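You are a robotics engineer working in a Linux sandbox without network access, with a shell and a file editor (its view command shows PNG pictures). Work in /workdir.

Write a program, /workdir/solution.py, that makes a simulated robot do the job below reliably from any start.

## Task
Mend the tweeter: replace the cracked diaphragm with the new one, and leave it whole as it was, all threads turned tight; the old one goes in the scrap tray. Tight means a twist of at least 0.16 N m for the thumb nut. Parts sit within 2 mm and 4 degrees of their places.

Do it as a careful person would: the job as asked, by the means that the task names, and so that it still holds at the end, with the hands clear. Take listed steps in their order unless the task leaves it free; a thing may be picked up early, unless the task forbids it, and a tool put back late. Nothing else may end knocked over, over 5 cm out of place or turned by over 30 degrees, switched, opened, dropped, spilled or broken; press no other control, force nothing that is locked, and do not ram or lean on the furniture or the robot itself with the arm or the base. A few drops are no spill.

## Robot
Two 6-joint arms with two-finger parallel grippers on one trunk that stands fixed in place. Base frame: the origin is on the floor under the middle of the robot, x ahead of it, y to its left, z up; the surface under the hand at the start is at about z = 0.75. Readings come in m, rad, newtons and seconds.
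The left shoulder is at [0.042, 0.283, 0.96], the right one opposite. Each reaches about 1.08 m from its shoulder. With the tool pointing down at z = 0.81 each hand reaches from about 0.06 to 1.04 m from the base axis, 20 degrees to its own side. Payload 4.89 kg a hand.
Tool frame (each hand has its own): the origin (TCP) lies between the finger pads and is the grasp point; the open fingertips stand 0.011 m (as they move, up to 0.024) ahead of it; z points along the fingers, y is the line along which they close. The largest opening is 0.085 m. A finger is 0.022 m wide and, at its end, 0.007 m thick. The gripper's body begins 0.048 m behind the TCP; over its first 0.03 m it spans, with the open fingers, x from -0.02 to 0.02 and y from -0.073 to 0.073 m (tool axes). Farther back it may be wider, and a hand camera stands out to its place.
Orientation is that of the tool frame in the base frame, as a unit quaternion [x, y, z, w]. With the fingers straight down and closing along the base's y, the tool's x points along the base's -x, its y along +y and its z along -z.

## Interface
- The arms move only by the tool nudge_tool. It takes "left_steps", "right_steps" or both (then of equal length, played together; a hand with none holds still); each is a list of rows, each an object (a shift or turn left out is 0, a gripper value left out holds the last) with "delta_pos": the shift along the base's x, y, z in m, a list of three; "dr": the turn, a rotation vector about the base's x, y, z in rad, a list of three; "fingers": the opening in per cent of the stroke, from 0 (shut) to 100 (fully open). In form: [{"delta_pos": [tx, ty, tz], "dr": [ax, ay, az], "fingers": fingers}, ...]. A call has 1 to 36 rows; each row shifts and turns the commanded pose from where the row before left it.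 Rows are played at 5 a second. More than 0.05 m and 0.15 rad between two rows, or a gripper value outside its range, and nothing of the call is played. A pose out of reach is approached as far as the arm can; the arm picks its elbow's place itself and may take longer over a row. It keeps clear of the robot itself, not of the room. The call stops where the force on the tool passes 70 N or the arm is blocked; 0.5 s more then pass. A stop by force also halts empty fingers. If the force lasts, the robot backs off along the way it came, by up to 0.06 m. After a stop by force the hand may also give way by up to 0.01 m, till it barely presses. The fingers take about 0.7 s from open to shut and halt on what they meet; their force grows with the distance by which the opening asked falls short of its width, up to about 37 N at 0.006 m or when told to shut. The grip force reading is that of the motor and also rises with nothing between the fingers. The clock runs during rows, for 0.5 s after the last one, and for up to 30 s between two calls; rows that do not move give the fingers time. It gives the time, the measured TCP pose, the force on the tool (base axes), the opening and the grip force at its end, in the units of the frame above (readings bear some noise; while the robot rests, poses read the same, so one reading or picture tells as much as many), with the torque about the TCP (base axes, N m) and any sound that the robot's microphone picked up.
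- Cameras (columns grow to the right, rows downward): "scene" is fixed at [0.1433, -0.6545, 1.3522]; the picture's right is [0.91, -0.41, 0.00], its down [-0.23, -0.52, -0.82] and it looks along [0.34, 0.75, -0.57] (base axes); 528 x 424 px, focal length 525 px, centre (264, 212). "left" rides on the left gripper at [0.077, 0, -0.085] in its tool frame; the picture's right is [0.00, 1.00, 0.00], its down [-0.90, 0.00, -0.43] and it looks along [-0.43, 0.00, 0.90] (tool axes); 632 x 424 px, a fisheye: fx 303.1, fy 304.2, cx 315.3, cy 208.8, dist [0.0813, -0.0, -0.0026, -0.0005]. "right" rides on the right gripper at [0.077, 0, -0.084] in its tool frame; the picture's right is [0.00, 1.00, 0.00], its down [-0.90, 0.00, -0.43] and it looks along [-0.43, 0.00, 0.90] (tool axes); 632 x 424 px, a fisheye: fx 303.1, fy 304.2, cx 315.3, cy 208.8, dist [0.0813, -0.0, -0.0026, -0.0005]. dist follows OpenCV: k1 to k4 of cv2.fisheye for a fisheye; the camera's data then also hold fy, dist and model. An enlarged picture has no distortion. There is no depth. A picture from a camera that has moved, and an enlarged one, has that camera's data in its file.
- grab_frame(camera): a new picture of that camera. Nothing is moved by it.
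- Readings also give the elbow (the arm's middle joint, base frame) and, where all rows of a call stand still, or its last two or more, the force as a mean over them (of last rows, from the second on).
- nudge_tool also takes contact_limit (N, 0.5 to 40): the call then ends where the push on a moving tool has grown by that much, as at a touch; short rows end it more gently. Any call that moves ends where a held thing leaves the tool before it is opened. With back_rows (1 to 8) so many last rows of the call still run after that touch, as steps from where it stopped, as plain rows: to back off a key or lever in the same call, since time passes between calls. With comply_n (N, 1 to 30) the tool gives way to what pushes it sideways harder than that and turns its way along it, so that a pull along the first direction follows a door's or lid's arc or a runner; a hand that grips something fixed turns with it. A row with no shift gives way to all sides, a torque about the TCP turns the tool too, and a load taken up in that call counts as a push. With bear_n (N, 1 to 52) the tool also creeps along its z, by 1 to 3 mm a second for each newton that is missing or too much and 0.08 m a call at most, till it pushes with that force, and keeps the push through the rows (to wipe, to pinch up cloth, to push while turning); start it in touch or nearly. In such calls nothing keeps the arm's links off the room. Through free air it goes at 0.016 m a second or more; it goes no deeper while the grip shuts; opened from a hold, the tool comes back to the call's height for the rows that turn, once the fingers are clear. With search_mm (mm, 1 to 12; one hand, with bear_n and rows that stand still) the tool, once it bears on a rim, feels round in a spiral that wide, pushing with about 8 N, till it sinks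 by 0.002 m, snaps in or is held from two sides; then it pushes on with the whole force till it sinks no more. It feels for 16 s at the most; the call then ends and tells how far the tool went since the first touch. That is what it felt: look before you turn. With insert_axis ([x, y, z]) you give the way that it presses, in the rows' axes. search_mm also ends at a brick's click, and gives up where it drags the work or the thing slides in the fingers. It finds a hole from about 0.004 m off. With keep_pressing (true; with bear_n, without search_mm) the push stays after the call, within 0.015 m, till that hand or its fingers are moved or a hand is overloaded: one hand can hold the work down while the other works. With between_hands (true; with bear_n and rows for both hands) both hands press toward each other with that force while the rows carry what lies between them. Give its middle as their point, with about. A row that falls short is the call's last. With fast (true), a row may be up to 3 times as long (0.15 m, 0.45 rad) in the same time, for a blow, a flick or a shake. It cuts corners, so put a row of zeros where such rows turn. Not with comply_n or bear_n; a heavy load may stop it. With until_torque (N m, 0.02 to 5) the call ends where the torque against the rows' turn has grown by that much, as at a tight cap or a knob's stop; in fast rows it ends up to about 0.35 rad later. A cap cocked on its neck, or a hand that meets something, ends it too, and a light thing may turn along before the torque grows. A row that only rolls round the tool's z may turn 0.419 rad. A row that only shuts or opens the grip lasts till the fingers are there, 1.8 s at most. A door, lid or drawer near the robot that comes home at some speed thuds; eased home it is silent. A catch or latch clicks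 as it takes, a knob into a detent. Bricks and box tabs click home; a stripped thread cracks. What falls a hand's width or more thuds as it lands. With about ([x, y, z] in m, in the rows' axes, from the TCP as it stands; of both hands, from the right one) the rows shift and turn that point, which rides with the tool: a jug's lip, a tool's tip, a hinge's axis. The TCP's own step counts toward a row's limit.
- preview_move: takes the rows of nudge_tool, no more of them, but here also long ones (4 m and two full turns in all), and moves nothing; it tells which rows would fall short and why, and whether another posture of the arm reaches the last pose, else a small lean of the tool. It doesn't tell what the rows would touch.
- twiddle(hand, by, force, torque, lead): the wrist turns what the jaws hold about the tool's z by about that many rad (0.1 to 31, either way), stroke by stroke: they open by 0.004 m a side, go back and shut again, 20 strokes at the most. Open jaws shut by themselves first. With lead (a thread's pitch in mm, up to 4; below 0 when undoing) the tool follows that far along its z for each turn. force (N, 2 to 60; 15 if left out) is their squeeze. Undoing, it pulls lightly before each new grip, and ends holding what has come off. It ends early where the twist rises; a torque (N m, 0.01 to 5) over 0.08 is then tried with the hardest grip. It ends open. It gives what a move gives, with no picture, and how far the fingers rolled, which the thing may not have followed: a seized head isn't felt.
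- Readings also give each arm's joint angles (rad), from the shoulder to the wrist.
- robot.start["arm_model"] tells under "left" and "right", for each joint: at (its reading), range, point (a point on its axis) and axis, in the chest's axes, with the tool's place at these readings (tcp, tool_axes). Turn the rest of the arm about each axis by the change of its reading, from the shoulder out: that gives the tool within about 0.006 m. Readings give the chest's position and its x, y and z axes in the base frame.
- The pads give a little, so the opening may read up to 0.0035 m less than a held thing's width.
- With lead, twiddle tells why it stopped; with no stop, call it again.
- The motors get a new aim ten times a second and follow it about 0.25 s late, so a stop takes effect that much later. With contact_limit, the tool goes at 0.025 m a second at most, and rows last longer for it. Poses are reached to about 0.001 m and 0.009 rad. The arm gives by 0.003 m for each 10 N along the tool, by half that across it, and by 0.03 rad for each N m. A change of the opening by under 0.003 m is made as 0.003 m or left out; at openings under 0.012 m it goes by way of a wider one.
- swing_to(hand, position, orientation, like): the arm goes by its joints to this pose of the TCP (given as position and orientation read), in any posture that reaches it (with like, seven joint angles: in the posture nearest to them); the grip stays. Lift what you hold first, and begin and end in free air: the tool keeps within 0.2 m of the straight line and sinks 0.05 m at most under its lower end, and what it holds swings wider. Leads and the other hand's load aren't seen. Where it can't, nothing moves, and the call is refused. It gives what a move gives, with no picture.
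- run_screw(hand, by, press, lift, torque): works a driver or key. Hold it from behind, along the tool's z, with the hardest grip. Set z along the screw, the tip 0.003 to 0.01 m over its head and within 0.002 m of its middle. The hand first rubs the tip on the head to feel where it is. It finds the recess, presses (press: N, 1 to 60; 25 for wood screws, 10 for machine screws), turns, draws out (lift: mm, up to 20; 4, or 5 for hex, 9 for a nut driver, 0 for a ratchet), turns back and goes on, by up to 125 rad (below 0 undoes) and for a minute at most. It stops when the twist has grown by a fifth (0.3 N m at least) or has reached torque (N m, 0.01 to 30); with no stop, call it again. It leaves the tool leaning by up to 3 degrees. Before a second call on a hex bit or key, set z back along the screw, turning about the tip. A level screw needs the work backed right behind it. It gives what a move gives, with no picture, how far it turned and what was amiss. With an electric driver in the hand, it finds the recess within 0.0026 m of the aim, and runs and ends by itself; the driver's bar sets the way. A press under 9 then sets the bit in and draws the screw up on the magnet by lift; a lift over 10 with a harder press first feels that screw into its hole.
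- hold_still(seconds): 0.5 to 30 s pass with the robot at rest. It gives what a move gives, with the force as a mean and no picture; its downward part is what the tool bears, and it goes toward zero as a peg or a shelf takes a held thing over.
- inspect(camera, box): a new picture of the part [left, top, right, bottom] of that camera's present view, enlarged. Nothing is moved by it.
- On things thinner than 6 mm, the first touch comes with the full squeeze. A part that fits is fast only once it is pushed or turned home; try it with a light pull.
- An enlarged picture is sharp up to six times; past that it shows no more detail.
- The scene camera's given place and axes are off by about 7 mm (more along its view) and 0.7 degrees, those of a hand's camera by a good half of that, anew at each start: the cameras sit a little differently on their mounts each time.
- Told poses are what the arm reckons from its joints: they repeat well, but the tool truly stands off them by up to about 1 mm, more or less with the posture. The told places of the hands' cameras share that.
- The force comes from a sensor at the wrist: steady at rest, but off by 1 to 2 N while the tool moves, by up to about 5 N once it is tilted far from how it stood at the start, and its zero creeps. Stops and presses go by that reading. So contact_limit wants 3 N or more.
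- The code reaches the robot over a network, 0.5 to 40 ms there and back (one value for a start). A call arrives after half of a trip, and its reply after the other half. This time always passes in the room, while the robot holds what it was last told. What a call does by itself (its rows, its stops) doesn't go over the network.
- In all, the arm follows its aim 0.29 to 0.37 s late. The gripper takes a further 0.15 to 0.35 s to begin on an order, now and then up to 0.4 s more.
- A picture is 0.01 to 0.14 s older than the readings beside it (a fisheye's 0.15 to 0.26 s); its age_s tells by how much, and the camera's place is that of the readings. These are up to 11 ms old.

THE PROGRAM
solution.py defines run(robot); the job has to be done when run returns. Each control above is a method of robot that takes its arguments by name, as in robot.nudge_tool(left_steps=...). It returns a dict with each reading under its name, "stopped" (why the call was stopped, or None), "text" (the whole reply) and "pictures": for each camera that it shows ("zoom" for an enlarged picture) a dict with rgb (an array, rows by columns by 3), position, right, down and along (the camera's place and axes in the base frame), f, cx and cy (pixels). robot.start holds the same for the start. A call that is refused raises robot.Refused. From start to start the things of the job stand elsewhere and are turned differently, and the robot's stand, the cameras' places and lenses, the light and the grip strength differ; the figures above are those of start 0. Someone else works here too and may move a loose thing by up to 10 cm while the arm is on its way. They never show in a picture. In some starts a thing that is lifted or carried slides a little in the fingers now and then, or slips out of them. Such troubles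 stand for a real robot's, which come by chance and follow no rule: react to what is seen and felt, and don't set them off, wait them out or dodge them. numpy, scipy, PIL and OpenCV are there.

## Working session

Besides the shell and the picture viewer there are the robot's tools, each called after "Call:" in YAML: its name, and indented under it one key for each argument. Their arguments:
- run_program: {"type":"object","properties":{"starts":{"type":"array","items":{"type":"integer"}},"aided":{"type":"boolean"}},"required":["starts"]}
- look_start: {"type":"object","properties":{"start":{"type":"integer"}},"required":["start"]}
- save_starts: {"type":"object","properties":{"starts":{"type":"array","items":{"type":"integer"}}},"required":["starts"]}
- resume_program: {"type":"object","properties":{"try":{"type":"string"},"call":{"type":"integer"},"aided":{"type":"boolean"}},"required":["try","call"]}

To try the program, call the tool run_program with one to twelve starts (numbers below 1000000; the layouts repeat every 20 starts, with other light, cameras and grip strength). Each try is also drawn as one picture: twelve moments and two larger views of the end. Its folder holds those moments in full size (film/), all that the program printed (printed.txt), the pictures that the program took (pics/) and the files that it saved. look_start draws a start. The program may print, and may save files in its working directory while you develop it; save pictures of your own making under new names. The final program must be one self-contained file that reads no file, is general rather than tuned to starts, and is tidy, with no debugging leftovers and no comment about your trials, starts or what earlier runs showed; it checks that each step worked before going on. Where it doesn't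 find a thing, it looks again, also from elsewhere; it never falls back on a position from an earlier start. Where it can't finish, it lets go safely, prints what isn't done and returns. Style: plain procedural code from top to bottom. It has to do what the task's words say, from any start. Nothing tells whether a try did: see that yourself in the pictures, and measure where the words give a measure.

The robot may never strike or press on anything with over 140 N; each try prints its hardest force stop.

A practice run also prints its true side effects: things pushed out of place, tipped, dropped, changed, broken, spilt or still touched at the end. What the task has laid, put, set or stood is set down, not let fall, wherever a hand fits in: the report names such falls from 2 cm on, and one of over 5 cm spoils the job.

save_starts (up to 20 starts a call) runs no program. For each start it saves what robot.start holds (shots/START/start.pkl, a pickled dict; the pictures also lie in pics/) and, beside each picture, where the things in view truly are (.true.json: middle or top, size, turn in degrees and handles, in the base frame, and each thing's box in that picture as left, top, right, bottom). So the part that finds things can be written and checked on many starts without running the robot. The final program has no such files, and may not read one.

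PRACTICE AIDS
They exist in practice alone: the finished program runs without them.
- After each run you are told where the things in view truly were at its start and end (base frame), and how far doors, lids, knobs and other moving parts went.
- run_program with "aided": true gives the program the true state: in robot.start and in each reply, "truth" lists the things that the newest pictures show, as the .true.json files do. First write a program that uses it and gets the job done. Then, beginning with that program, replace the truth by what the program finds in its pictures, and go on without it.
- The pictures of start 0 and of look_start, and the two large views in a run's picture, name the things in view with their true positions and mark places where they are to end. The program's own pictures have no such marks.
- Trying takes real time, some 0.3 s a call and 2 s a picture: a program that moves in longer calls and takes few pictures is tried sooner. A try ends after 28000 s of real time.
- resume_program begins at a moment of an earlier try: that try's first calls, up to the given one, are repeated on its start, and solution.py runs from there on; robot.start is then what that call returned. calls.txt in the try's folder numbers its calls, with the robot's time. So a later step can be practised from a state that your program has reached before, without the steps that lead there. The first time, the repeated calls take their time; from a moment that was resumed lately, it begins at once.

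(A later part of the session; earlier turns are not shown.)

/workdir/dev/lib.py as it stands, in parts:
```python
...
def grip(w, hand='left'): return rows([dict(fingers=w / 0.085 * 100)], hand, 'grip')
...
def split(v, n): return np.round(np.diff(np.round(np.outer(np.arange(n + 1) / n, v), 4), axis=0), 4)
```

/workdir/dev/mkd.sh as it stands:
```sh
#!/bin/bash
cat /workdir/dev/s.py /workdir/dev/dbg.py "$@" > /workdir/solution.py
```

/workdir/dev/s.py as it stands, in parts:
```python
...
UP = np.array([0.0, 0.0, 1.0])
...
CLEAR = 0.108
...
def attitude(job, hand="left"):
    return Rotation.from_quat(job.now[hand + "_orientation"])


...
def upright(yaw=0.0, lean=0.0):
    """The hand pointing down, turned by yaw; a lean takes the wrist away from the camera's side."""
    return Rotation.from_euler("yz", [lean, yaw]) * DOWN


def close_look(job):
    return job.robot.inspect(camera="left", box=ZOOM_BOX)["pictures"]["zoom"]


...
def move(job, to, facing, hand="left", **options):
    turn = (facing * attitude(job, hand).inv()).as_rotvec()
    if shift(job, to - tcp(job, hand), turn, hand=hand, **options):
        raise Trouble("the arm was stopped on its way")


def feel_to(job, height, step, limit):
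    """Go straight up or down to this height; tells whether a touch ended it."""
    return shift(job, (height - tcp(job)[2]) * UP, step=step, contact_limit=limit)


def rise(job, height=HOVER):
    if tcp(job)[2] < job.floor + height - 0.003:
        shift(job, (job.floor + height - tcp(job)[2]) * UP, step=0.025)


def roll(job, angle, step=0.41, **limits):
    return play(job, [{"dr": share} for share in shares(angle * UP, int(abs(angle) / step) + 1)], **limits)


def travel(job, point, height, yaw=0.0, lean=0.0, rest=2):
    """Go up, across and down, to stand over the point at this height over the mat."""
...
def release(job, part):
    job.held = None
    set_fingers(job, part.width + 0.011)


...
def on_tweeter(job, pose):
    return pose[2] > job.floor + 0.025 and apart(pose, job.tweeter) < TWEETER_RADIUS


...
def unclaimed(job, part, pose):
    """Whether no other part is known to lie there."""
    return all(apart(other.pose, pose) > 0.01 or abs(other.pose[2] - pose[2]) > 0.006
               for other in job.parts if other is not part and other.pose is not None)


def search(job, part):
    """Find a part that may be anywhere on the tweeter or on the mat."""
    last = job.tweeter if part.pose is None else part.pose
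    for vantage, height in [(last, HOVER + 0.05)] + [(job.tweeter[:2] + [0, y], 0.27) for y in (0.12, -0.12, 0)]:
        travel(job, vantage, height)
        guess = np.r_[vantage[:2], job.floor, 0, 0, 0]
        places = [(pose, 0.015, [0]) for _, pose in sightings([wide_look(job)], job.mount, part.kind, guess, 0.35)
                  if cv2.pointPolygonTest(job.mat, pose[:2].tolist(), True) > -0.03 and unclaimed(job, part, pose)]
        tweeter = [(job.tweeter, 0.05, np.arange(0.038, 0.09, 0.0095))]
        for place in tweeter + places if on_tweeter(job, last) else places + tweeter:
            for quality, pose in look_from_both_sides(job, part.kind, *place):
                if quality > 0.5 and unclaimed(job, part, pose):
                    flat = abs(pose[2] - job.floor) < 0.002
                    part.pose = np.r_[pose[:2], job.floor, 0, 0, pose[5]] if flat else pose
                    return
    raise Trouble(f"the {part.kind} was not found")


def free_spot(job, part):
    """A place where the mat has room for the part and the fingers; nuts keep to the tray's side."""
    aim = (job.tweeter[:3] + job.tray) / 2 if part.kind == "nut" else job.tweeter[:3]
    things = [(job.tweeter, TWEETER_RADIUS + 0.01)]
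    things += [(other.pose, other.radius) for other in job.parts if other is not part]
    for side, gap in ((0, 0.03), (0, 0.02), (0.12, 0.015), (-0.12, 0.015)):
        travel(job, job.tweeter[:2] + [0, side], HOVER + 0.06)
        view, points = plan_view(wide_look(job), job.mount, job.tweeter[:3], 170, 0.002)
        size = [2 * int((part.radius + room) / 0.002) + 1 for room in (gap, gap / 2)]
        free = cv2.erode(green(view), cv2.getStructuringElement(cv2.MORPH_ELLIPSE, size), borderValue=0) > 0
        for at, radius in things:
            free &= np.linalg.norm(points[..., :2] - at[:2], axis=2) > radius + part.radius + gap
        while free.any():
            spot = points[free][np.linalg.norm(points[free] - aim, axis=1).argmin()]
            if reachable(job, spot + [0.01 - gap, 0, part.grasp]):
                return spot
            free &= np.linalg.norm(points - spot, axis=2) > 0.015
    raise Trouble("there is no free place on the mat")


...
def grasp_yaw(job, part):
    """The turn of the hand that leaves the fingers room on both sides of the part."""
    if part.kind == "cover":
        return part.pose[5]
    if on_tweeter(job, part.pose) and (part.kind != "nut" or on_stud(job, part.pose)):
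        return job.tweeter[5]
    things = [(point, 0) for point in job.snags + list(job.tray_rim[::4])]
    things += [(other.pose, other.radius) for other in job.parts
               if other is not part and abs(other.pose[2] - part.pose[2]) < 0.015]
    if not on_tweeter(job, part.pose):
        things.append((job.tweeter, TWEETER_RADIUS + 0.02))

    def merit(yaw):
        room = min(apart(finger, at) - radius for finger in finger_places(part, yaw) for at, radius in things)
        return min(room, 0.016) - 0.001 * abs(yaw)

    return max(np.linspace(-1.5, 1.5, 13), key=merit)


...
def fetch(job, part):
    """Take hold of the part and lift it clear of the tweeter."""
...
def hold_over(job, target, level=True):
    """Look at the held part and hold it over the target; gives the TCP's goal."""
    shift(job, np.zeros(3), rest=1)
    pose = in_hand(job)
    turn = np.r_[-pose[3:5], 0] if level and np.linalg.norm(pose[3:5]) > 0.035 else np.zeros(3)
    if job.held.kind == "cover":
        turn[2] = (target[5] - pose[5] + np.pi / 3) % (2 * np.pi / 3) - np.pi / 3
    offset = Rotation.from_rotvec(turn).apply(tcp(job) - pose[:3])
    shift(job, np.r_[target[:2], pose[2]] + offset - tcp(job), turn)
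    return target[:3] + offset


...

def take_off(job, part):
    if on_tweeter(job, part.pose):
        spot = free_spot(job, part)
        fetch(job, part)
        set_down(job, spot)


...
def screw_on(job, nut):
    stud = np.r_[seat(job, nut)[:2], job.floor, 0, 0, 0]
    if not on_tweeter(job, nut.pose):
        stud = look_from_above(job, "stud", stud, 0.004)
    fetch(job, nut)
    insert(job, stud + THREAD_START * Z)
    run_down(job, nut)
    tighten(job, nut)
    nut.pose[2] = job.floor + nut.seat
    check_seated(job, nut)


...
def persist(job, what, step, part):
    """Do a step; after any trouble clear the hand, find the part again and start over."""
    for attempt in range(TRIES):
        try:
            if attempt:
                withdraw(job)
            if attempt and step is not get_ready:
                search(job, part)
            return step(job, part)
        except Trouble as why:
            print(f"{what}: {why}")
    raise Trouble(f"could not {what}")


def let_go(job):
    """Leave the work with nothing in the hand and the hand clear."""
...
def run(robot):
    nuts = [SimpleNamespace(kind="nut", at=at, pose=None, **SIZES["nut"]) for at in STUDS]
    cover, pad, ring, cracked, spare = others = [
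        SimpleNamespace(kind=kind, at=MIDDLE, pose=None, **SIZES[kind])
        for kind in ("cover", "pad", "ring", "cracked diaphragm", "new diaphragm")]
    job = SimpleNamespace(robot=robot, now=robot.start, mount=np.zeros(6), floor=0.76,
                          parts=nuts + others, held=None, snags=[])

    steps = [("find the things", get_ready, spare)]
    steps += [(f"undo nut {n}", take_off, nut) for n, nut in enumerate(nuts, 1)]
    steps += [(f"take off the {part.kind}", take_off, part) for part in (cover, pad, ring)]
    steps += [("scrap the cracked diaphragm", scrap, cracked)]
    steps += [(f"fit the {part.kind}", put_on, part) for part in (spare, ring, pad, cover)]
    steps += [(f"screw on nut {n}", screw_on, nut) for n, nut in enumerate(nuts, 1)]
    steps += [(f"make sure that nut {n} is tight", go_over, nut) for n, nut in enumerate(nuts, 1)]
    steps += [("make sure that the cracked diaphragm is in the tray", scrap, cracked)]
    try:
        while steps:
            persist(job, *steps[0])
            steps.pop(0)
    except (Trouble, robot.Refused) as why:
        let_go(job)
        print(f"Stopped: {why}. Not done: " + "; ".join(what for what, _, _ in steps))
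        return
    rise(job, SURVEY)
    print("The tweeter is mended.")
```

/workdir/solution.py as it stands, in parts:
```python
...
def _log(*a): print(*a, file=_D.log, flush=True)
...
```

```bash
cd /workdir && sed -n '484,520p;786,880p' runs/022_start46/log.txt | cut -c1-330
```

```text
  screw_on/look_from_above t=634.2 d=[ -0.2  -0.7 -10. ] w=[ 0.    -0.002 -0.002]   -> p=[0.3787 0.1786 0.9196] q6=0.305 F=[1.6, 0.5, 1.6] Tz=0.03 gap=0.0385 g=0.1  
   pic 58 inspect
   see stud pic 58 0.02s  | q=0.94 [0.3789 0.1791 0.7597] [0. 0. 0.] col=[] err=[36.9  0.1 -0.3] yaw=0.0 tilt=0 | q=0.57 [0.3824 0.1727 0.7597] [0. 0. 0.] col=[] err=[40.4 -6.3 -0.3] yaw=0.0 tilt=0
  reach_for/look_from_above t=636.2 d=[ -57.  -118.9    0.1] w=[ 0.002  0.    -0.002]   -> p=[0.3218 0.0598 0.9199] q6=0.637 F=[2.1, 1.0, 0.3] Tz=0.0 gap=0.0385 g=0.0  
   pic 59 inspect
   see nut pic 59 0.02s  | q=0.98 [0.3222 0.0589 0.7597] [ 0.   0.  -0.7] col=[33.27  0.88] err=[ 0.2 -0.1 -0.3] yaw=-56.0 tilt=0
   preview [0.3192 0.0589] every row is in reach
LEAN nut 0.4 0.0 forced
  reach_for/release      t=637.6 d=[0. 0. 0.] w=[0 0 0] [33.0]  -> p=[0.3219 0.0599 0.9199] q6=0.637 F=[1.7, 0.9, 0.5] Tz=0.01 gap=0.0333 g=0.1  
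  fetch/reach_for        t=638.9 d=[ 9.1 -1.  -0.2] w=[ 0.002  0.4   -0.002]   -> p=[0.3314 0.0588 0.92  ] q6=0.48 F=[0.5, 0.9, 0.1] Tz=0.08 gap=0.0333 g=0.0  
  fetch/reach_for        t=644.5 d=[   0.     0.  -120.6] w=[0. 0. 0.]  [5] -> p=[0.3314 0.0584 0.7987] q6=0.48 F=[0.8, -0.3, 1.0] Tz=0.03 gap=0.0333 g=0.1  
  fetch/squeeze          t=645.8 d=[0. 0. 0.] w=[0 0 0] [18.0]  -> p=[0.3315 0.0584 0.7989] q6=0.48 F=[0.5, -0.1, 0.8] Tz=0.05 gap=0.0224 g=18.5  
  insert/carry           t=647.5 d=[  0.    0.  108.5] w=[0. 0. 0.]   -> p=[0.3309 0.0589 0.9072] q6=0.48 F=[0.8, 0.5, 0.2] Tz=0.06 gap=0.0224 g=18.5  
  insert/carry           t=649.0 d=[ 48.  120.2   0.2] w=[ 0.    -0.003 -0.008]   -> p=[0.3791 0.1794 0.9077] q6=0.215 F=[0.5, 0.1, -0.1] Tz=0.04 gap=0.0224 g=18.2  
  insert/hold_over       t=650.1 d=[0. 0. 0.] w=[0. 0. 0.]   -> p=[0.3788 0.1791 0.9076] q6=0.215 F=[0.9, -0.1, 0.2] Tz=0.03 gap=0.0224 g=17.9  
   pic 60 inspect
   see held nut pic 60 0.08s  | q=0.73 [0.3726 0.1786 0.8684] [-0.1 -8.  -1.5] col=[35.13  0.9 ] err=[ 2.6 -0.4 -0.6] yaw=-57.0 tilt=0
  insert/hold_over       t=651.1 d=[11.7  0.4 -1.2] w=[0.002 0.139 0.   ]   -> p=[0.3912 0.1792 0.9061] q6=0.185 F=[0.1, -0.8, 0.5] Tz=-0.01 gap=0.0224 g=18.3  
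  screw_on/insert        t=652.6 d=[  0.    0.  -13.4] w=[0. 0. 0.]  [4] -> p=[0.391  0.1795 0.8931] q6=0.185 F=[0.7, 1.0, 1.2] Tz=0.12 gap=0.0224 g=18.4  
  insert/hold_over       t=653.7 d=[0. 0. 0.] w=[0. 0. 0.]   -> p=[0.391  0.1795 0.8933] q6=0.185 F=[0.5, 0.6, 0.9] Tz=0.09 gap=0.0224 g=17.7  
   pic 61 inspect
   see held nut pic 61 0.05s  | q=0.64 [0.3809 0.1792 0.8553] [-0.1 -4.  -1.5] col=[34.28  0.88] err=[ 2.9 -0.8  1.3] yaw=-57.0 tilt=8 | q=0.46 [0.3916 0.1918 0.8553] [ -0.3 -16.7  -1.5] col=[26.5   0.59] err=[13.6 11.8  1.3] yaw=-57.0 tilt=8
  insert/hold_over       t=654.6 d=[ 0.7 -0.1 -0.8] w=[0.001 0.07  0.   ]   -> p=[0.3914 0.1795 0.8929] q6=0.169 F=[0.8, 0.3, 0.7] Tz=0.07 gap=0.0224 g=18.2  
  screw_on/insert        t=657.3 d=[  0.    0.  -19.5] w=[0. 0. 0.]  [4] -> p=[0.3918 0.1795 0.8852] q6=0.169 F=[0.9, 0.8, 1.0] Tz=0.12 gap=0.0224 g=18.1 STOP stopped in row 10 (left hand): the force on the tool changed by as much as was asked; the commanded pose now lies on the row's line, as far  
  screw_on/insert        t=658.4 d=[0. 0. 4.] w=[0. 0. 0.]   -> p=[0.3916 0.1794 0.8887] q6=0.169 F=[0.2, 0.4, 0.4] Tz=0.08 gap=0.0224 g=18.4  
  insert/hold_over       t=659.5 d=[0. 0. 0.] w=[0. 0. 0.]   -> p=[0.3916 0.1794 0.8887] q6=0.169 F=[0.2, 0.2, 0.5] Tz=0.06 gap=0.0224 g=18.1  
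   pic 62 inspect
   see held nut pic 62 0.07s  | q=0.56 [0.3786 0.1794 0.8518] [ 0.   0.5 -1.5] col=[34.55  0.9 ] err=[ 1.6 -0.6  1.8] yaw=-56.0 tilt=12
  insert/hold_over       t=660.5 d=[ 0.4 -0.3  0. ] w=[0. 0. 0.]   -> p=[0.3916 0.1794 0.8887] q6=0.169 F=[0.1, 0.8, 0.6] Tz=0.11 gap=0.0224 g=18.4  
  insert/align           t=661.3 d=[ 0.2 -0.2  0. ] w=[0. 0. 0.]   -> p=[0.3927 0.1791 0.8886] q6=0.171 F=[0.4, 0.4, 0.3] Tz=0.08 gap=0.0224 g=18.4  
  insert/align           t=662.2 d=[-0.4  0.   0. ] w=[0. 0. 0.]   -> p=[0.3927 0.1791 0.8886] q6=0.171 F=[0.4, 0.1, -0.1] Tz=0.06 gap=0.0224 g=18.8  
  insert/align           t=663.1 d=[-0.4  0.   0. ] w=[0. 0. 0.]   -> p=[0.3916 0.1788 0.8893] q6=0.171 F=[0.1, 0.2, 0.8] Tz=0.05 gap=0.0224 g=18.1  
  screw_on/insert        t=665.1 d=[  0.    0.  -16.2] w=[0. 0. 0.]  [4] -> p=[0.3918 0.1787 0.8851] q6=0.171 F=[0.9, 0.7, 1.2] Tz=0.12 gap=0.0224 g=18.5 STOP stopped in row 7 (left hand): the force on the tool changed by as much as was asked; the commanded pose now lies on the row's line, as far a 
  screw_on/insert        t=666.2 d=[0. 0. 4.] w=[0. 0. 0.]   -> p=[0.3917 0.1788 0.8888] q6=0.171 F=[0.6, 0.1, 0.6] Tz=0.05 gap=0.0224 g=18.1  
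  insert/hold_over       t=667.3 d=[0. 0. 0.] w=[0. 0. 0.]   -> p=[0.3917 0.1788 0.8888] q6=0.171 F=[0.7, -0.2, 0.5] Tz=0.02 gap=0.0224 g=18.2  
   pic 63 inspect
   see held nut pic 63 0.08s  | q=0.55 [0.378  0.1787 0.8522] [ 0.   1.4 -1.5] col=[33.69  0.89] err=[ 1.  -0.3  2.2] yaw=-57.0 tilt=12
  screw_on/look_from_above t=1037.1 d=[-0.3 -0.1 -9.8] w=[ 0.     0.002 -0.008]   -> p=[0.3226 0.1481 0.9205] q6=0.438 F=[0.7, -0.2, 0.4] Tz=0.03 gap=0.0335 g=0.1  
   pic 82 inspect
   see stud pic 82 0.02s  | q=0.87 [0.3226 0.1472 0.7597] [0. 0. 0.] col=[] err=[-19.4 -31.8  -0.3] yaw=0.0 tilt=0 | q=0.47 [0.3226 0.1524 0.7597] [0. 0. 0.] col=[] err=[-19.4 -26.6  -0.3] yaw=0.0 tilt=0
  reach_for/look_from_above t=1039.3 d=[  93.1 -162.4   -0.8] w=[0.002 0.002 0.002]   -> p=[ 0.4162 -0.0144  0.9195] q6=0.641 F=[0.8, 0.5, 0.0] Tz=0.02 gap=0.0335 g=0.0  
   pic 83 inspect
   see nut pic 83 0.01s  | q=0.93 [ 0.4154 -0.0138  0.7597] [ 0.   0.  -0.7] col=[36.62  0.85] err=[-0.6  0.2 -0.3] yaw=-34.0 tilt=0
   preview [ 0.4124 -0.0138] every row is in reach
LEAN nut 0.4 0.0 forced
  reach_for/release      t=1040.3 d=[0. 0. 0.] w=[0 0 0] [33.0]  -> p=[ 0.4161 -0.0143  0.9195] q6=0.641 F=[0.7, 0.2, 0.0] Tz=0.02 gap=0.0335 g=0.0  
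  fetch/reach_for        t=1041.6 d=[8.1 0.5 0.2] w=[0.002 0.396 0.002]   -> p=[ 0.4242 -0.0141  0.92  ] q6=0.506 F=[0.3, -0.4, 0.0] Tz=0.02 gap=0.0335 g=0.0  
  fetch/reach_for        t=1047.3 d=[   0.     0.  -120.6] w=[0. 0. 0.]  [5] -> p=[ 0.4242 -0.0137  0.7992] q6=0.506 F=[0.1, 0.0, 1.0] Tz=0.05 gap=0.0335 g=0.1  
  fetch/squeeze          t=1048.5 d=[0. 0. 0.] w=[0 0 0] [18.0]  -> p=[ 0.4242 -0.0136  0.7993] q6=0.506 F=[0.0, -0.4, 0.9] Tz=0.04 gap=0.0224 g=17.2  
  insert/carry           t=1050.2 d=[  0.    0.  108.3] w=[0. 0. 0.]   -> p=[ 0.4241 -0.0138  0.9074] q6=0.506 F=[0.3, -0.3, -0.1] Tz=0.02 gap=0.0224 g=17.3  
  insert/carry           t=1051.9 d=[-101.5  161.     0.2] w=[ 0.001  0.001 -0.006]   -> p=[0.3225 0.147  0.9071] q6=0.321 F=[0.6, 0.3, 0.2] Tz=0.06 gap=0.0224 g=17.5  
  insert/hold_over       t=1053.0 d=[0. 0. 0.] w=[0. 0. 0.]   -> p=[0.3227 0.1467 0.9073] q6=0.321 F=[0.8, 0.1, 0.3] Tz=0.07 gap=0.0224 g=17.1  
   pic 84 inspect
   see held nut pic 84 0.09s  | q=0.71 [0.3183 0.1463 0.8677] [ -0.1 -11.3  -1. ] col=[34.97  0.89] err=[ 4.3 -0.7 -0.3] yaw=-34.0 tilt=1
  insert/hold_over       t=1054.2 d=[11.9  0.8 -1.6] w=[0.002 0.197 0.   ]   -> p=[0.3348 0.1479 0.9056] q6=0.251 F=[-0.1, -0.2, -0.1] Tz=0.05 gap=0.0224 g=16.8  
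  screw_on/insert        t=1055.7 d=[  0.    0.  -12.9] w=[0. 0. 0.]  [4] -> p=[0.3348 0.1478 0.8932] q6=0.251 F=[-0.2, -0.4, 0.6] Tz=0.02 gap=0.0224 g=17.6  
  insert/hold_over       t=1056.8 d=[0. 0. 0.] w=[0. 0. 0.]   -> p=[0.3348 0.1478 0.8933] q6=0.251 F=[-0.1, -0.3, 1.1] Tz=0.04 gap=0.0224 g=17.3  
   pic 85 inspect
   see held nut pic 85 0.06s  | q=0.75 [0.323  0.1478 0.8554] [-0.  -0.8 -1.1] col=[33.7   0.88] err=[ 2.  -0.2  2.4] yaw=-34.0 tilt=11
  insert/hold_over       t=1057.8 d=[-0.4 -0.6  0. ] w=[0. 0. 0.]   -> p=[0.3344 0.147  0.8932] q6=0.253 F=[0.2, -0.6, 0.5] Tz=0.02 gap=0.0224 g=17.3  
  screw_on/insert        t=1060.5 d=[  0.    0.  -19.1] w=[0. 0. 0.]  [4] -> p=[0.3341 0.1472 0.8861] q6=0.253 F=[0.2, -0.9, 1.3] Tz=0.01 gap=0.0224 g=17.6 STOP stopped in row 11 (left hand): the force on the tool changed by as much as was asked; the commanded pose now lies on the row's line, as far  
  screw_on/insert        t=1061.6 d=[0. 0. 4.] w=[0. 0. 0.]   -> p=[0.3341 0.1473 0.8896] q6=0.253 F=[0.3, -0.1, 0.2] Tz=0.04 gap=0.0224 g=17.8  
  insert/hold_over       t=1062.7 d=[0. 0. 0.] w=[0. 0. 0.]   -> p=[0.3341 0.1473 0.8895] q6=0.253 F=[0.1, -0.2, 0.2] Tz=0.04 gap=0.0224 g=17.7  
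   pic 86 inspect
   see held nut pic 86 0.05s  | q=0.57 [0.3221 0.147  0.8512] [-0.  -0.9 -1.1] col=[33.33  0.89] err=[2.1 0.  1.2] yaw=-33.0 tilt=11
  insert/hold_over       t=1063.6 d=[0.4 0.2 0. ] w=[0. 0. 0.]   -> p=[0.3341 0.1473 0.8895] q6=0.253 F=[0.5, -0.2, 0.3] Tz=0.04 gap=0.0224 g=17.6  
  insert/align           t=1064.5 d=[0.3 0.1 0. ] w=[0. 0. 0.]   -> p=[0.3354 0.1476 0.8894] q6=0.251 F=[0.3, 0.1, -0.1] Tz=0.06 gap=0.0224 g=17.7  
  insert/align           t=1065.4 d=[-0.5 -0.1  0. ] w=[0. 0. 0.]   -> p=[0.3353 0.1476 0.8895] q6=0.251 F=[0.4, 0.3, 0.0] Tz=0.07 gap=0.0224 g=17.6  
  insert/align           t=1066.3 d=[-0.5 -0.1  0. ] w=[0. 0. 0.]   -> p=[0.3339 0.1472 0.8904] q6=0.253 F=[-0.3, 0.3, -0.3] Tz=0.09 gap=0.0224 g=17.7  
  insert/align           t=1067.2 d=[0.4 0.2 0. ] w=[0. 0. 0.]   -> p=[0.334  0.1472 0.8903] q6=0.253 F=[-0.1, 0.4, -0.2] Tz=0.09 gap=0.0224 g=17.4  
  insert/align           t=1068.1 d=[0.3 0.2 0. ] w=[0. 0. 0.]   -> p=[0.3344 0.1482 0.8903] q6=0.251 F=[0.2, -0.3, 0.4] Tz=0.03 gap=0.0224 g=17.6  
  insert/align           t=1069.0 d=[ 0.1 -0.4  0. ] w=[0. 0. 0.]   -> p=[0.3353 0.1478 0.89  ] q6=0.251 F=[-0.2, -0.3, 0.7] Tz=0.03 gap=0.0224 g=17.9  
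  insert/align           t=1069.8 d=[-0.5 -0.2  0. ] w=[0. 0. 0.]   -> p=[0.3347 0.1467 0.8903] q6=0.253 F=[0.0, 0.1, 0.3] Tz=0.06 gap=0.0224 g=18.1  
  screw_on/insert        t=1071.8 d=[  0.    0.  -15.8] w=[0. 0. 0.]  [4] -> p=[0.3351 0.1467 0.8858] q6=0.253 F=[0.8, 0.0, 1.9] Tz=0.07 gap=0.0224 g=17.7 STOP stopped in row 7 (left hand): the force on the tool changed by as much as was asked; the commanded pose now lies on the row's line, as far a 
  screw_on/insert        t=1072.9 d=[0. 0. 4.] w=[0. 0. 0.]   -> p=[0.3343 0.1469 0.8897] q6=0.253 F=[0.2, 0.1, -0.6] Tz=0.07 gap=0.0224 g=17.4  
  insert/hold_over       t=1074.0 d=[0. 0. 0.] w=[0. 0. 0.]   -> p=[0.3343 0.1469 0.8896] q6=0.253 F=[0.4, 0.2, -0.5] Tz=0.08 gap=0.0224 g=17.5  
   pic 87 inspect
   see held nut pic 87 0.06s  | q=0.58 [0.3294 0.1478 0.8515] [ -0.3 -25.8  -1.1] col=[33.52  0.89] err=[8.4 0.8 1.5] yaw=-33.0 tilt=11
  insert/hold_over       t=1075.8 d=[ 9.3 -0.8 -6. ] w=[0.005 0.451 0.   ]   -> p=[0.3471 0.1453 0.8873] q6=0.145 F=[1.5, 0.2, 0.5] Tz=0.11 gap=0.0224 g=17.5 STOP stopped in row 4 (left hand): the arm was blocked; the commanded pose is now the measured one ['the left wrist leant on something, up to 59 N', 'hardest press of base,
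  insert/align           t=1076.7 d=[-2.6  0.8  0. ] w=[0. 0. 0.]   -> p=[0.3461 0.1458 0.8882] q6=0.147 F=[-0.1, -0.6, 0.2] Tz=0.02 gap=0.0224 g=17.2  ['hardest press of base, trunk or arm so far: 44 N', 'stops so far: 1']
  insert/align           t=1077.6 d=[-1.6  0.3  0. ] w=[0. 0. 0.]   -> p=[0.3436 0.1456 0.888 ] q6=0.147 F=[0.1, -0.6, 0.2] Tz=0.01 gap=0.0224 g=17.3  ['hardest press of base, trunk or arm so far: 44 N', 'stops so far: 1']
  insert/align           t=1078.5 d=[0.5 0.3 0. ] w=[0. 0. 0.]   -> p=[0.3438 0.1458 0.8879] q6=0.147 F=[0.0, -0.4, 0.0] Tz=0.03 gap=0.0224 g=17.1  ['hardest press of base, trunk or arm so far: 44 N', 'stops so far: 1']
  insert/align           t=1079.3 d=[0.4 0.2 0. ] w=[0. 0. 0.]   -> p=[0.3444 0.1468 0.8876] q6=0.145 F=[-0.3, -0.4, 0.4] Tz=0.04 gap=0.0224 g=17.5  ['hardest press of base, trunk or arm so far: 44 N', 'stops so far: 1']
  insert/align           t=1080.2 d=[ 0.1 -0.4  0. ] w=[0. 0. 0.]   -> p=[0.3455 0.1461 0.8877] q6=0.145 F=[-0.2, -0.4, 0.3] Tz=0.04 gap=0.0224 g=17.4  ['hardest press of base, trunk or arm so far: 44 N', 'stops so far: 1']
  insert/align           t=1081.1 d=[-0.6  0.   0. ] w=[0. 0. 0.]   -> p=[0.3441 0.146  0.8877] q6=0.147 F=[0.1, -0.4, 0.2] Tz=0.05 gap=0.0224 g=17.1  ['hardest press of base, trunk or arm so far: 44 N', 'stops so far: 1']
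  screw_on/insert        t=1083.9 d=[  0.    0.  -19.4] w=[0. 0. 0.]  [4] -> p=[0.3438 0.1458 0.8796] q6=0.147 F=[-0.2, -0.4, 1.1] Tz=0.04 gap=0.0224 g=17.0 STOP stopped in row 11 (left hand): the force on the tool changed by as much as was asked; the commanded pose now lies on the row's line, as far  ['hardest press of base, tr
  screw_on/insert        t=1085.0 d=[0. 0. 4.] w=[0. 0. 0.]   -> p=[0.344  0.1459 0.8836] q6=0.147 F=[-0.5, -0.1, 0.7] Tz=0.07 gap=0.0224 g=17.3  ['hardest press of base, trunk or arm so far: 44 N', 'stops so far: 1']
  insert/align           t=1085.9 d=[-0.2  0.6  0. ] w=[0. 0. 0.]   -> p=[0.3446 0.1467 0.8838] q6=0.145 F=[0.0, -0.3, 0.3] Tz=0.04 gap=0.0224 g=17.3  ['hardest press of base, trunk or arm so far: 44 N', 'stops so far: 1']
  insert/align           t=1086.8 d=[-0.6  0.2  0. ] w=[0. 0. 0.]   -> p=[0.3436 0.1473 0.8841] q6=0.145 F=[-0.4, -0.6, 0.0] Tz=0.01 gap=0.0224 g=17.1  ['hardest press of base, trunk or arm so far: 44 N', 'stops so far: 1']
  screw_on/insert        t=1089.8 d=[  0.    0.  -15.8] w=[0. 0. 0.]  [4] -> p=[0.3435 0.1468 0.8749] q6=0.145 F=[-0.2, -0.2, 0.7] Tz=0.06 gap=0.0213 g=16.5 STOP stopped in row 13 (left hand): the force on the tool changed by as much as was asked; the commanded pose now lies on the row's line, as far  ['hardest press of base, tr
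  insert/release         t=1091.1 d=[0. 0. 0.] w=[0 0 0] [33.0]  -> p=[0.3436 0.1468 0.8745] q6=0.145 F=[-0.4, -0.2, 1.4] Tz=0.07 gap=0.0328 g=0.0  ['hardest press of base, trunk or arm so far: 44 N', 'stops so far: 1']
  screw_on/run_down      t=1093.4 d=[-21.    0.4   4.2] w=[-0.007 -0.992  0.002]   -> p=[0.3227 0.147  0.8795] q6=0.428 F=[1.4, 0.1, 1.4] Tz=0.02 gap=0.0328 g=0.0  ['hardest press of base, trunk or arm so far: 44 N', 'stops so far: 1']
  screw_on/run_down      t=1095.4 d=[0. 0. 0.] w=[0.    0.    2.422]   -> p=[0.3225 0.1471 0.8788] q6=2.854 F=[0.3, -0.4, 0.5] Tz=0.03 gap=0.0328 g=0.0  ['hardest press of base, trunk or arm so far: 44 N', 'stops so far: 1']
  run_down/squeeze       t=1096.7 d=[0. 0. 0.] w=[0 0 0] [18.0]  -> p=[0.3225 0.1471 0.8787] q6=2.855 F=[0.4, 0.1, 0.5] Tz=0.03 gap=0.0177 g=0.1  ['hardest press of base, trunk or arm so far: 44 N', 'stops so far: 1']
  squeeze/release        t=1097.9 d=[0. 0. 0.] w=[0 0 0] [33.0]  -> p=[0.3225 0.1471 0.8788] q6=2.855 F=[0.7, -0.3, 0.8] Tz=0.02 gap=0.0328 g=0.1  ['hardest press of base, trunk or arm so far: 44 N', 'stops so far: 1']
TROUBLE in screw_on/run_down/squeeze the fingers did not close on it
  withdraw               t=1099.2 d=[0. 0. 0.] w=[0 0 0] [40.8]  -> p=[0.3225 0.1471 0.8788] q6=2.855 F=[0.5, 0.0, 0.8] Tz=0.02 gap=0.0408 g=0.1  ['hardest press of base, trunk or arm so far: 44 N', 'stops so far: 1']
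  withdraw               t=1101.7 d=[ 0.   0.  40.9] w=[0. 0. 0.]  [15] -> p=[0.3227 0.1471 0.9196] q6=2.855 F=[1.3, 0.2, 0.8] Tz=0.02 gap=0.0408 g=0.1  ['hardest press of base, trunk or arm so far: 44 N', 'stops so far: 1']
  search                 t=1103.0 d=[ 0.   0.  50.1] w=[0. 0. 0.]   -> p=[0.3221 0.147  0.9697] q6=2.855 F=[0.7, 0.1, 0.6] Tz=0.03 gap=0.0408 g=0.1  ['hardest press of base, trunk or arm so far: 44 N', 'stops so far: 1']
  search                 t=1104.9 d=[0. 0. 0.] w=[ 0.     0.    -2.411]   -> p=[0.3221 0.1469 0.9697] q6=0.44 F=[1.4, -0.4, 0.6] Tz=0.03 gap=0.0408 g=0.0  ['hardest press of base, trunk or arm so far: 44 N', 'stops so far: 1']
  search                 t=1106.2 d=[0.5 0.3 0. ] w=[0.002 0.002 0.004]   -> p=[0.3228 0.1478 0.9699] q6=0.44 F=[0.7, 0.0, 0.5] Tz=0.03 gap=0.0408 g=0.1  ['hardest press of base, trunk or arm so far: 44 N', 'stops so far: 1']
   pic 88 grab_frame
   see nut pic 88 0.22s  | q=0.74 [0.2658 0.1231 0.7597] [0. 0. 0.] col=[34.07  0.85] err=[-1.2  1.1 -0.3] yaw=111.0 tilt=180 | q=0.57 [0.6106 0.0575 0.7597] [0. 0. 0.] col=[37.56  0.65] err=[ 231.6 -121.5  -76.3] yaw=-84.0 tilt=0 | q=0.53 [ 0.3051 -0.062   0.7597] [0. 0. 0.] col=[25.68  0.81] err=[  38.1 -184.    -0.3] yaw=111.
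  search/look_from_both_sides t=1107.3 d=[19.1 -3.6  0. ] w=[0.002 0.002 0.002]   -> p=[0.3425 0.144  0.9697] q6=0.435 F=[0.0, -0.9, 0.6] Tz=0.02 gap=0.0408 g=0.0  ['hardest press of base, trunk or arm so far: 44 N', 'stops so far: 1']
  search/look_from_both_sides t=1108.8 d=[ -0.6   0.2 -40. ] w=[-0.004 -0.006 -0.008]   -> p=[0.3423 0.1443 0.93  ] q6=0.426 F=[0.5, 0.1, 1.0] Tz=0.04 gap=0.0408 g=0.0  ['hardest press of base, trunk or arm so far: 44 N', 'stops so far: 1']
   pic 89 inspect
  search/look_from_both_sides t=1110.3 d=[-0.4 69.9 -0.3] w=[0.002 0.002 0.002]   -> p=[0.3412 0.214  0.929 ] q6=0.236 F=[1.0, -0.8, 1.0] Tz=0.02 gap=0.0408 g=0.1  ['hardest press of base, trunk or arm so far: 44 N', 'stops so far: 1']
   pic 90 inspect
   see nut pic 89 0.05s  NONE truth [([0.379, 0.179, 0.846], 0), ([0.324, 0.211, 0.846], 0), ([0.267, 0.122, 0.77], 180)]
   see nut pic 89 0.05s  NONE truth [([0.379, 0.179, 0.846], 0), ([0.324, 0.211, 0.846], 0), ([0.267, 0.122, 0.77], 180)]
   see nut pic 89 0.05s  NONE truth [([0.379, 0.179, 0.846], 0), ([0.324, 0.211, 0.846], 0), ([0.267, 0.122, 0.77], 180)]
   see nut pic 89 0.05s  | q=0.75 [0.3241 0.2119 0.8351] [ 0.   0.  -0.6] col=[35.45  0.87] err=[ 0.1  0.9 -0.9] yaw=-47.0 tilt=0
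   see nut pic 89 0.05s  | q=0.70 [0.3235 0.2114 0.8363] [ 0.   0.  -0.6] col=[35.34  0.87] err=[-0.5  0.4  0.3] yaw=-47.0 tilt=0 | q=0.44 [0.3646 0.1638 0.8343] [ 0.   0.  -0.6] col=[31.01  0.39] err=[-14.4 -15.2  -1.7] yaw=-84.0 tilt=0
   see nut pic 89 0.08s  | q=0.67 [0.3232 0.2107 0.8378] [ 0.   0.  -0.6] col=[35.34  0.87] err=[-0.8 -0.3  1.8] yaw=-47.0 tilt=0
  search/look_from_both_sides t=1112.6 d=[ -75.4 -125.9    0.7] w=[0.002 0.002 0.002]   -> p=[0.2659 0.088  0.9297] q6=0.665 F=[0.8, 0.6, 1.1] Tz=0.02 gap=0.0408 g=0.1  ['hardest press of base, trunk or arm so far: 44 N', 'stops so far: 1']
   pic 91 inspect
  search/look_from_both_sides t=1114.1 d=[-0.1 70.1  0. ] w=[-0.004 -0.004  0.   ]   -> p=[0.2655 0.1575 0.9295] q6=0.492 F=[0.7, 0.2, 0.5] Tz=0.03 gap=0.0408 g=0.0  ['hardest press of base, trunk or arm so far: 44 N', 'stops so far: 1']
   pic 92 inspect
   see nut pic 91 0.05s  | q=0.74 [0.2665 0.1218 0.7494] [0. 0. 0.] col=[34.51  0.87] err=[ -0.5  -0.2 -10.6] yaw=111.0 tilt=180
== screw_on ['nut'] t 1114.1
  screw_on/look_from_above t=1115.5 d=[ 57.6 -10.1   0. ] w=[0.002 0.004 0.002]   -> p=[0.3238 0.1477 0.93  ] q6=0.44 F=[1.1, 0.3, 0.8] Tz=0.03 gap=0.0408 g=0.1  ['hardest press of base, trunk or arm so far: 44 N', 'stops so far: 1']
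  screw_on/look_from_above t=1116.8 d=[ -0.7  -0.3 -10.3] w=[ 0.    -0.002  0.   ]   -> p=[0.3221 0.1479 0.9197] q6=0.442 F=[1.0, -0.1, 1.3] Tz=0.04 gap=0.0408 g=0.0  ['hardest press of base, trunk or arm so far: 44 N', 'stops so far: 1']
   pic 93 inspect
   see stud pic 93 0.02s  | q=0.81 [0.3226 0.1474 0.7597] [0. 0. 0.] col=[] err=[-19.4 -31.6  -0.3] yaw=0.0 tilt=0 | q=0.63 [0.3229 0.1534 0.7597] [0. 0. 0.] col=[] err=[-19.1 -25.6  -0.3] yaw=0.0 tilt=0
  reach_for/look_from_above t=1118.3 d=[-55.6 -26.1   0. ] w=[ 0.    -0.002  0.   ]   -> p=[0.2668 0.122  0.9196] q6=0.585 F=[2.0, 0.4, 0.8] Tz=0.03 gap=0.0408 g=0.0  ['hardest press of base, trunk or arm so far: 44 N', 'stops so far: 1']
   pic 94 inspect
   see nut pic 94 0.04s  | q=0.81 [0.2668 0.1221 0.7494] [0. 0. 0.] col=[32.16  0.87] err=[ -0.2   0.1 -10.6] yaw=111.0 tilt=180
   preview [0.2638 0.1221] every row is in reach
LEAN nut 0.28 0.75 forced
  reach_for/release      t=1119.5 d=[0. 0. 0.] w=[0 0 0] [33.0]  -> p=[0.2669 0.122  0.9196] q6=0.585 F=[1.9, 0.5, 0.4] Tz=0.02 gap=0.0328 g=0.1  ['hardest press of base, trunk or arm so far: 44 N', 'stops so far: 1']
  fetch/reach_for        t=1120.6 d=[0. 0. 0.] w=[0.   0.   0.75]   -> p=[0.2669 0.122  0.9196] q6=1.342 F=[1.6, 0.0, 0.7] Tz=0.03 gap=0.0328 g=0.0  ['hardest press of base, trunk or arm so far: 44 N', 'stops so far: 1']
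  fetch/reach_for        t=1121.7 d=[4.4 4.3 0.1] w=[-0.193  0.202 -0.008]   -> p=[0.2712 0.1257 0.9204] q6=1.114 F=[1.3, -0.2, 0.8] Tz=0.0 gap=0.0328 g=0.0  ['hardest press of base, trunk or arm so far: 44 N', 'stops so far: 1']
```

```bash
cd /workdir && ls runs | sed 's/_start.*//' | uniq -c | tr '\n' ' '; python3 - <<'E'
import re,glob,numpy as np
for f in sorted(glob.glob('runs/01[4-9]*/log.txt')):
    cur=None; out=[]
    for l in open(f):
        if l.startswith('=='): cur=l.split()[1]+':'+l.split("'")[1][:5]
        m=re.search(r'hold_over .* w=\[(.*?)\]',l)
        if m:
            w=np.array(m[1].split(),float)
            if np.linalg.norm(w[:2])>0.07: out.append(f'{cur} {w[1]:.2f}')
    if out: print(f.split('/')[1],out[:8])
E
```

```text
      3 013       1 014       4 015       6 016       1 017       1 018      12 019       8 020       1 021       6 022 Traceback (most recent call last):
  File "<stdin>", line 5, in <module>
IndexError: list index out of range
```

```bash
cd /workdir && python3 - <<'E'
import re,glob,numpy as np
for f in sorted(glob.glob('runs/01[3-9]*/log.txt')):
    cur=None; out=[]
    for l in open(f):
        if l.startswith('=='): cur=l[3:34]
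        m=re.search(r'hold_over .* w=\[(.*?)\]',l)
        if m:
            w=np.array(m[1].split(),float)
            if np.linalg.norm(w[:2])>0.07: out.append(f'{cur} {w[1]:.2f}')
    print(f.split('/')[1],out[:8])
E
```

```text
013_start21 []
013_start42 []
013_start5 []
014_start21 []
015_start21 []
015_start22 []
015_start23 []
015_start24 []
016_start22 []
016_start23 []
016_start25 []
016_start26 []
016_start27 []
016_start28 []
019_start26 ["put_on ['ring'] t 533.7\n 0.10"]
019_start29 []
019_start30 []
019_start31 []
019_start32 []
019_start33 []
019_start34 []
019_start35 []
019_start36 []
019_start37 []
019_start38 ["put_on ['new diaphragm'] t 468. -0.08", "put_on ['new diaphragm'] t 468. -0.09", "put_on ['new diaphragm'] t 468. -0.17"]
019_start40 []
```

```bash
cd /workdir && python3 - <<'E'
import re,glob,numpy as np
for f in sorted(glob.glob('runs/01[3-9]*/log.txt')):
    cur=None; out=[]
    for l in open(f):
        if l.startswith('=='): cur=l[3:24].strip()
        m=re.search(r'hold_over .* d=\[(.*?)\] w=\[(.*?)\]',l)
        if m:
            d=np.array(m[1].split(),float); w=np.array(m[2].split(),float)
            if np.linalg.norm(d[:2])>2.5 or abs(w[2])>0.06: out.append(f'{cur} {d} {w[2]}')
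    print(f.split('/')[1],out[:8])
E
grep -h "slipped" -B3 runs/01[3-9]*/log.txt | cut -c1-250
```

```text
013_start21 []
013_start42 ['put_nut_on [0] t 605. [ 1.9 -2.1  0. ] 0.0', 'put_nut_on [0] t 605. [-1.7  1.9  0. ] 0.0']
013_start5 []
014_start21 []
015_start21 ["put_on ['pad'] t 779. [-2.6 -0.2  0. ] 0.0"]
015_start22 []
015_start23 ["put_on ['pad'] t 841. [-3.1  0.4  0. ] 0.0"]
015_start24 []
016_start22 []
016_start23 []
016_start25 []
016_start26 []
016_start27 []
016_start28 []
019_start26 []
019_start29 []
019_start30 []
019_start31 ["put_on ['cover'] t 60 [-0.3  1.2  0. ] -0.065"]
019_start32 []
019_start33 []
019_start34 []
019_start35 []
019_start36 []
019_start37 []
019_start38 []
019_start40 []
  reach_for/align        t=542.8 d=[0.1 0.4 0. ] w=[0. 0. 0.]   -> p=[0.4007 0.2803 0.8238] q6=0.028 F=[-0.4, -1.3, -0.6] Tz=0.0 gap=0.0388 g=0.1  
  fetch/squeeze          t=544.2 d=[0. 0. 0.] w=[0 0 0] [23.6]  -> p=[0.4005 0.2802 0.8238] q6=0.028 F=[-0.4, -0.8, -0.3] Tz=-0.01 gap=0.028 g=24.8  
  insert/carry           t=546.0 d=[  0.    0.  107.4] w=[0. 0. 0.]   -> p=[0.4003 0.2799 0.931 ] q6=0.033 F=[-0.1, -1.5, -0.8] Tz=0.0 gap=0.0212 g=0.1 STOP stopped in row 5 (left hand): the held thing left the tool; the commanded pose is now the mea
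TROUBLE in put_on/insert/carry it slipped out of the fingers
--
   see ring pic 30 0.14s  | q=0.92 [0.3456 0.4507 0.8097] [ 0.  -0.   0.3] col=[4.48 0.79] err=[ 0.6  0.7 -0.3] yaw=0.0 tilt=0
  set_down/hold_over     t=447.0 d=[ 0.3 -0.6  0. ] w=[0. 0. 0.]   -> p=[0.3461 0.4494 0.8339] q6=-0.581 F=[-0.4, -0.3, 0.0] Tz=-0.01 gap=0.0499 g=20.0  
  take_off/set_down      t=448.8 d=[  0.    0.  -42.2] w=[0. 0. 0.]  [4] -> p=[0.3463 0.4494 0.8061] q6=-0.588 F=[-0.3, -0.4, 0.0] Tz=0.0 gap=0.0455 g=0.0 STOP stopped in row 7 (left hand): the held thing left the tool; the commanded pose is now the 
TROUBLE in take_off/set_down it slipped out of the fingers
```

```bash
cd /workdir && cp dev/s.py dev/s_v1.py && python3 - <<'E'
s=open('dev/s.py').read()
def rep(a,b,n=1):
    global s
    assert s.count(a)==n,(a,s.count(a))
    s=s.replace(a,b)
rep('''def close_look(job):''','''def leaning(facing):
    return np.arccos(min(1.0, -facing.apply(UP)[2]))


def close_look(job):''')
rep('''def roll(job, angle, step=0.41, **limits):
''','''def roll(job, angle, step=0.41, **limits):
    """Turn the hand about the vertical; only an upright hand may take long steps."""
    step = step if leaning(attitude(job)) < 0.02 else min(step, 0.14)
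''')
rep('''    """A place where the mat has room for the part and the fingers; nuts keep to the tray's side."""
    aim = (job.tweeter[:3] + job.tray) / 2 if part.kind == "nut" else job.tweeter[:3]
''','''    """A place nearby where the mat has room for the part and the fingers; nuts go to the tray's side."""
    aim = np.r_[part.pose[:2], job.floor]
    if part.kind == "nut" and on_tweeter(job, part.pose):
        aim = (job.tweeter[:3] + job.tray) / 2
''')
rep('''    turn = np.r_[-pose[3:5], 0] if level and np.linalg.norm(pose[3:5]) > 0.035 else np.zeros(3)
''','''    turn = np.r_[-pose[3:5], 0]
    if not level or np.linalg.norm(turn) < 0.035 or leaning(Rotation.from_rotvec(turn) * attitude(job)) > 0.3:
        turn = np.zeros(3)
''')
rep('''def take_off(job, part):
    if on_tweeter(job, part.pose):
        spot = free_spot(job, part)
        fetch(job, part)
        set_down(job, spot)
''','''def lay_out(job, part):
    spot = free_spot(job, part)
    fetch(job, part)
    set_down(job, spot)


def take_off(job, part):
    if on_tweeter(job, part.pose):
        lay_out(job, part)


def bring_within_reach(job, part):
    """A part that only a leaning hand can take is first moved to where an upright one can."""
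    _, _, lean = plan_grasp(job, part)
    if lean:
        lay_out(job, part)
''')
rep('''    if not on_tweeter(job, part.pose):
        job.tweeter = look''','''    if not on_tweeter(job, part.pose):
        bring_within_reach(job, part)
        job.tweeter = look''')
rep('''    if not on_tweeter(job, nut.pose):
        stud = look''','''    if not on_tweeter(job, nut.pose):
        bring_within_reach(job, nut)
        stud = look''')
rep('''        except Trouble as why:
            print(f"{what}: {why}")''','''        except (Trouble, job.robot.Refused) as why:
            print(f"{what}: {why}")''')
rep('''        except Trouble as why:
            print(f"let go: {why}")''','''        except (Trouble, job.robot.Refused) as why:
            print(f"let go: {why}")''')
rep('''    except (Trouble, robot.Refused) as why:
        let_go(job)''','''    except Trouble as why:
        let_go(job)''')
rep('''                if quality > 0.5 and unclaimed(job, part, pose):''','''                if quality > 0.5 and pose[2] > job.floor - 0.004 and unclaimed(job, part, pose):''')
open('dev/s.py','w').write(s)
E
cat > dev/x4.py <<'E'

# ---- parts parked too near the trunk; leaned grasps
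_free_spot, _plan_grasp = free_spot, plan_grasp
_R = SimpleNamespace(rng=None, victim=None, done=False, n=0)
def _init(job):
    if _R.rng is None:
        _R.rng = np.random.default_rng(int(job.robot.start['pictures']['scene']['rgb'].sum()) % 100000)
        _R.victim = ['cover', 'pad', 'ring', 'nut'][_R.rng.integers(4)]
def free_spot(job, part):
    _init(job)
    if part.kind == _R.victim and not _R.done:
        _R.done = True
        x = job.tweeter[0] - 0.105 + part.radius * _R.rng.uniform(0.8, 1.2) + 0.004
        spot = np.array([x, job.tweeter[1] + _R.rng.uniform(0.17, 0.28), job.floor])
        _log('VICTIM', part.kind, spot)
        _R.spot = spot
        return spot
    return _free_spot(job, part)
_set_down = set_down
def set_down(job, spot):
    if getattr(_R, 'spot', None) is spot:
        # the other hand of the test: put it there with the hand leaning, as only that reaches
        part = job.held
        travel(job, spot, CLEAR + job.grip[2], 0.0, 0.3, rest=0)
        at = spot - attitude(job).apply(job.grip)
        move(job, at + 0.03 * UP, upright(0, 0.3))
        feel_to(job, at[2] - 0.006, 0.002, 3)
        part.pose = np.r_[spot, job.tweeter[3:]]
        release(job, part); rise(job)
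        return
    return _set_down(job, spot)
def plan_grasp(job, part):
    point, yaw, lean = _plan_grasp(job, part)
    _log('LEAN', part.kind, lean, yaw)
    return point, yaw, lean
E
bash dev/mkd.sh dev/x4.py; python3 -c "import ast;ast.parse(open('solution.py').read())"
```

```text
(no output)
```

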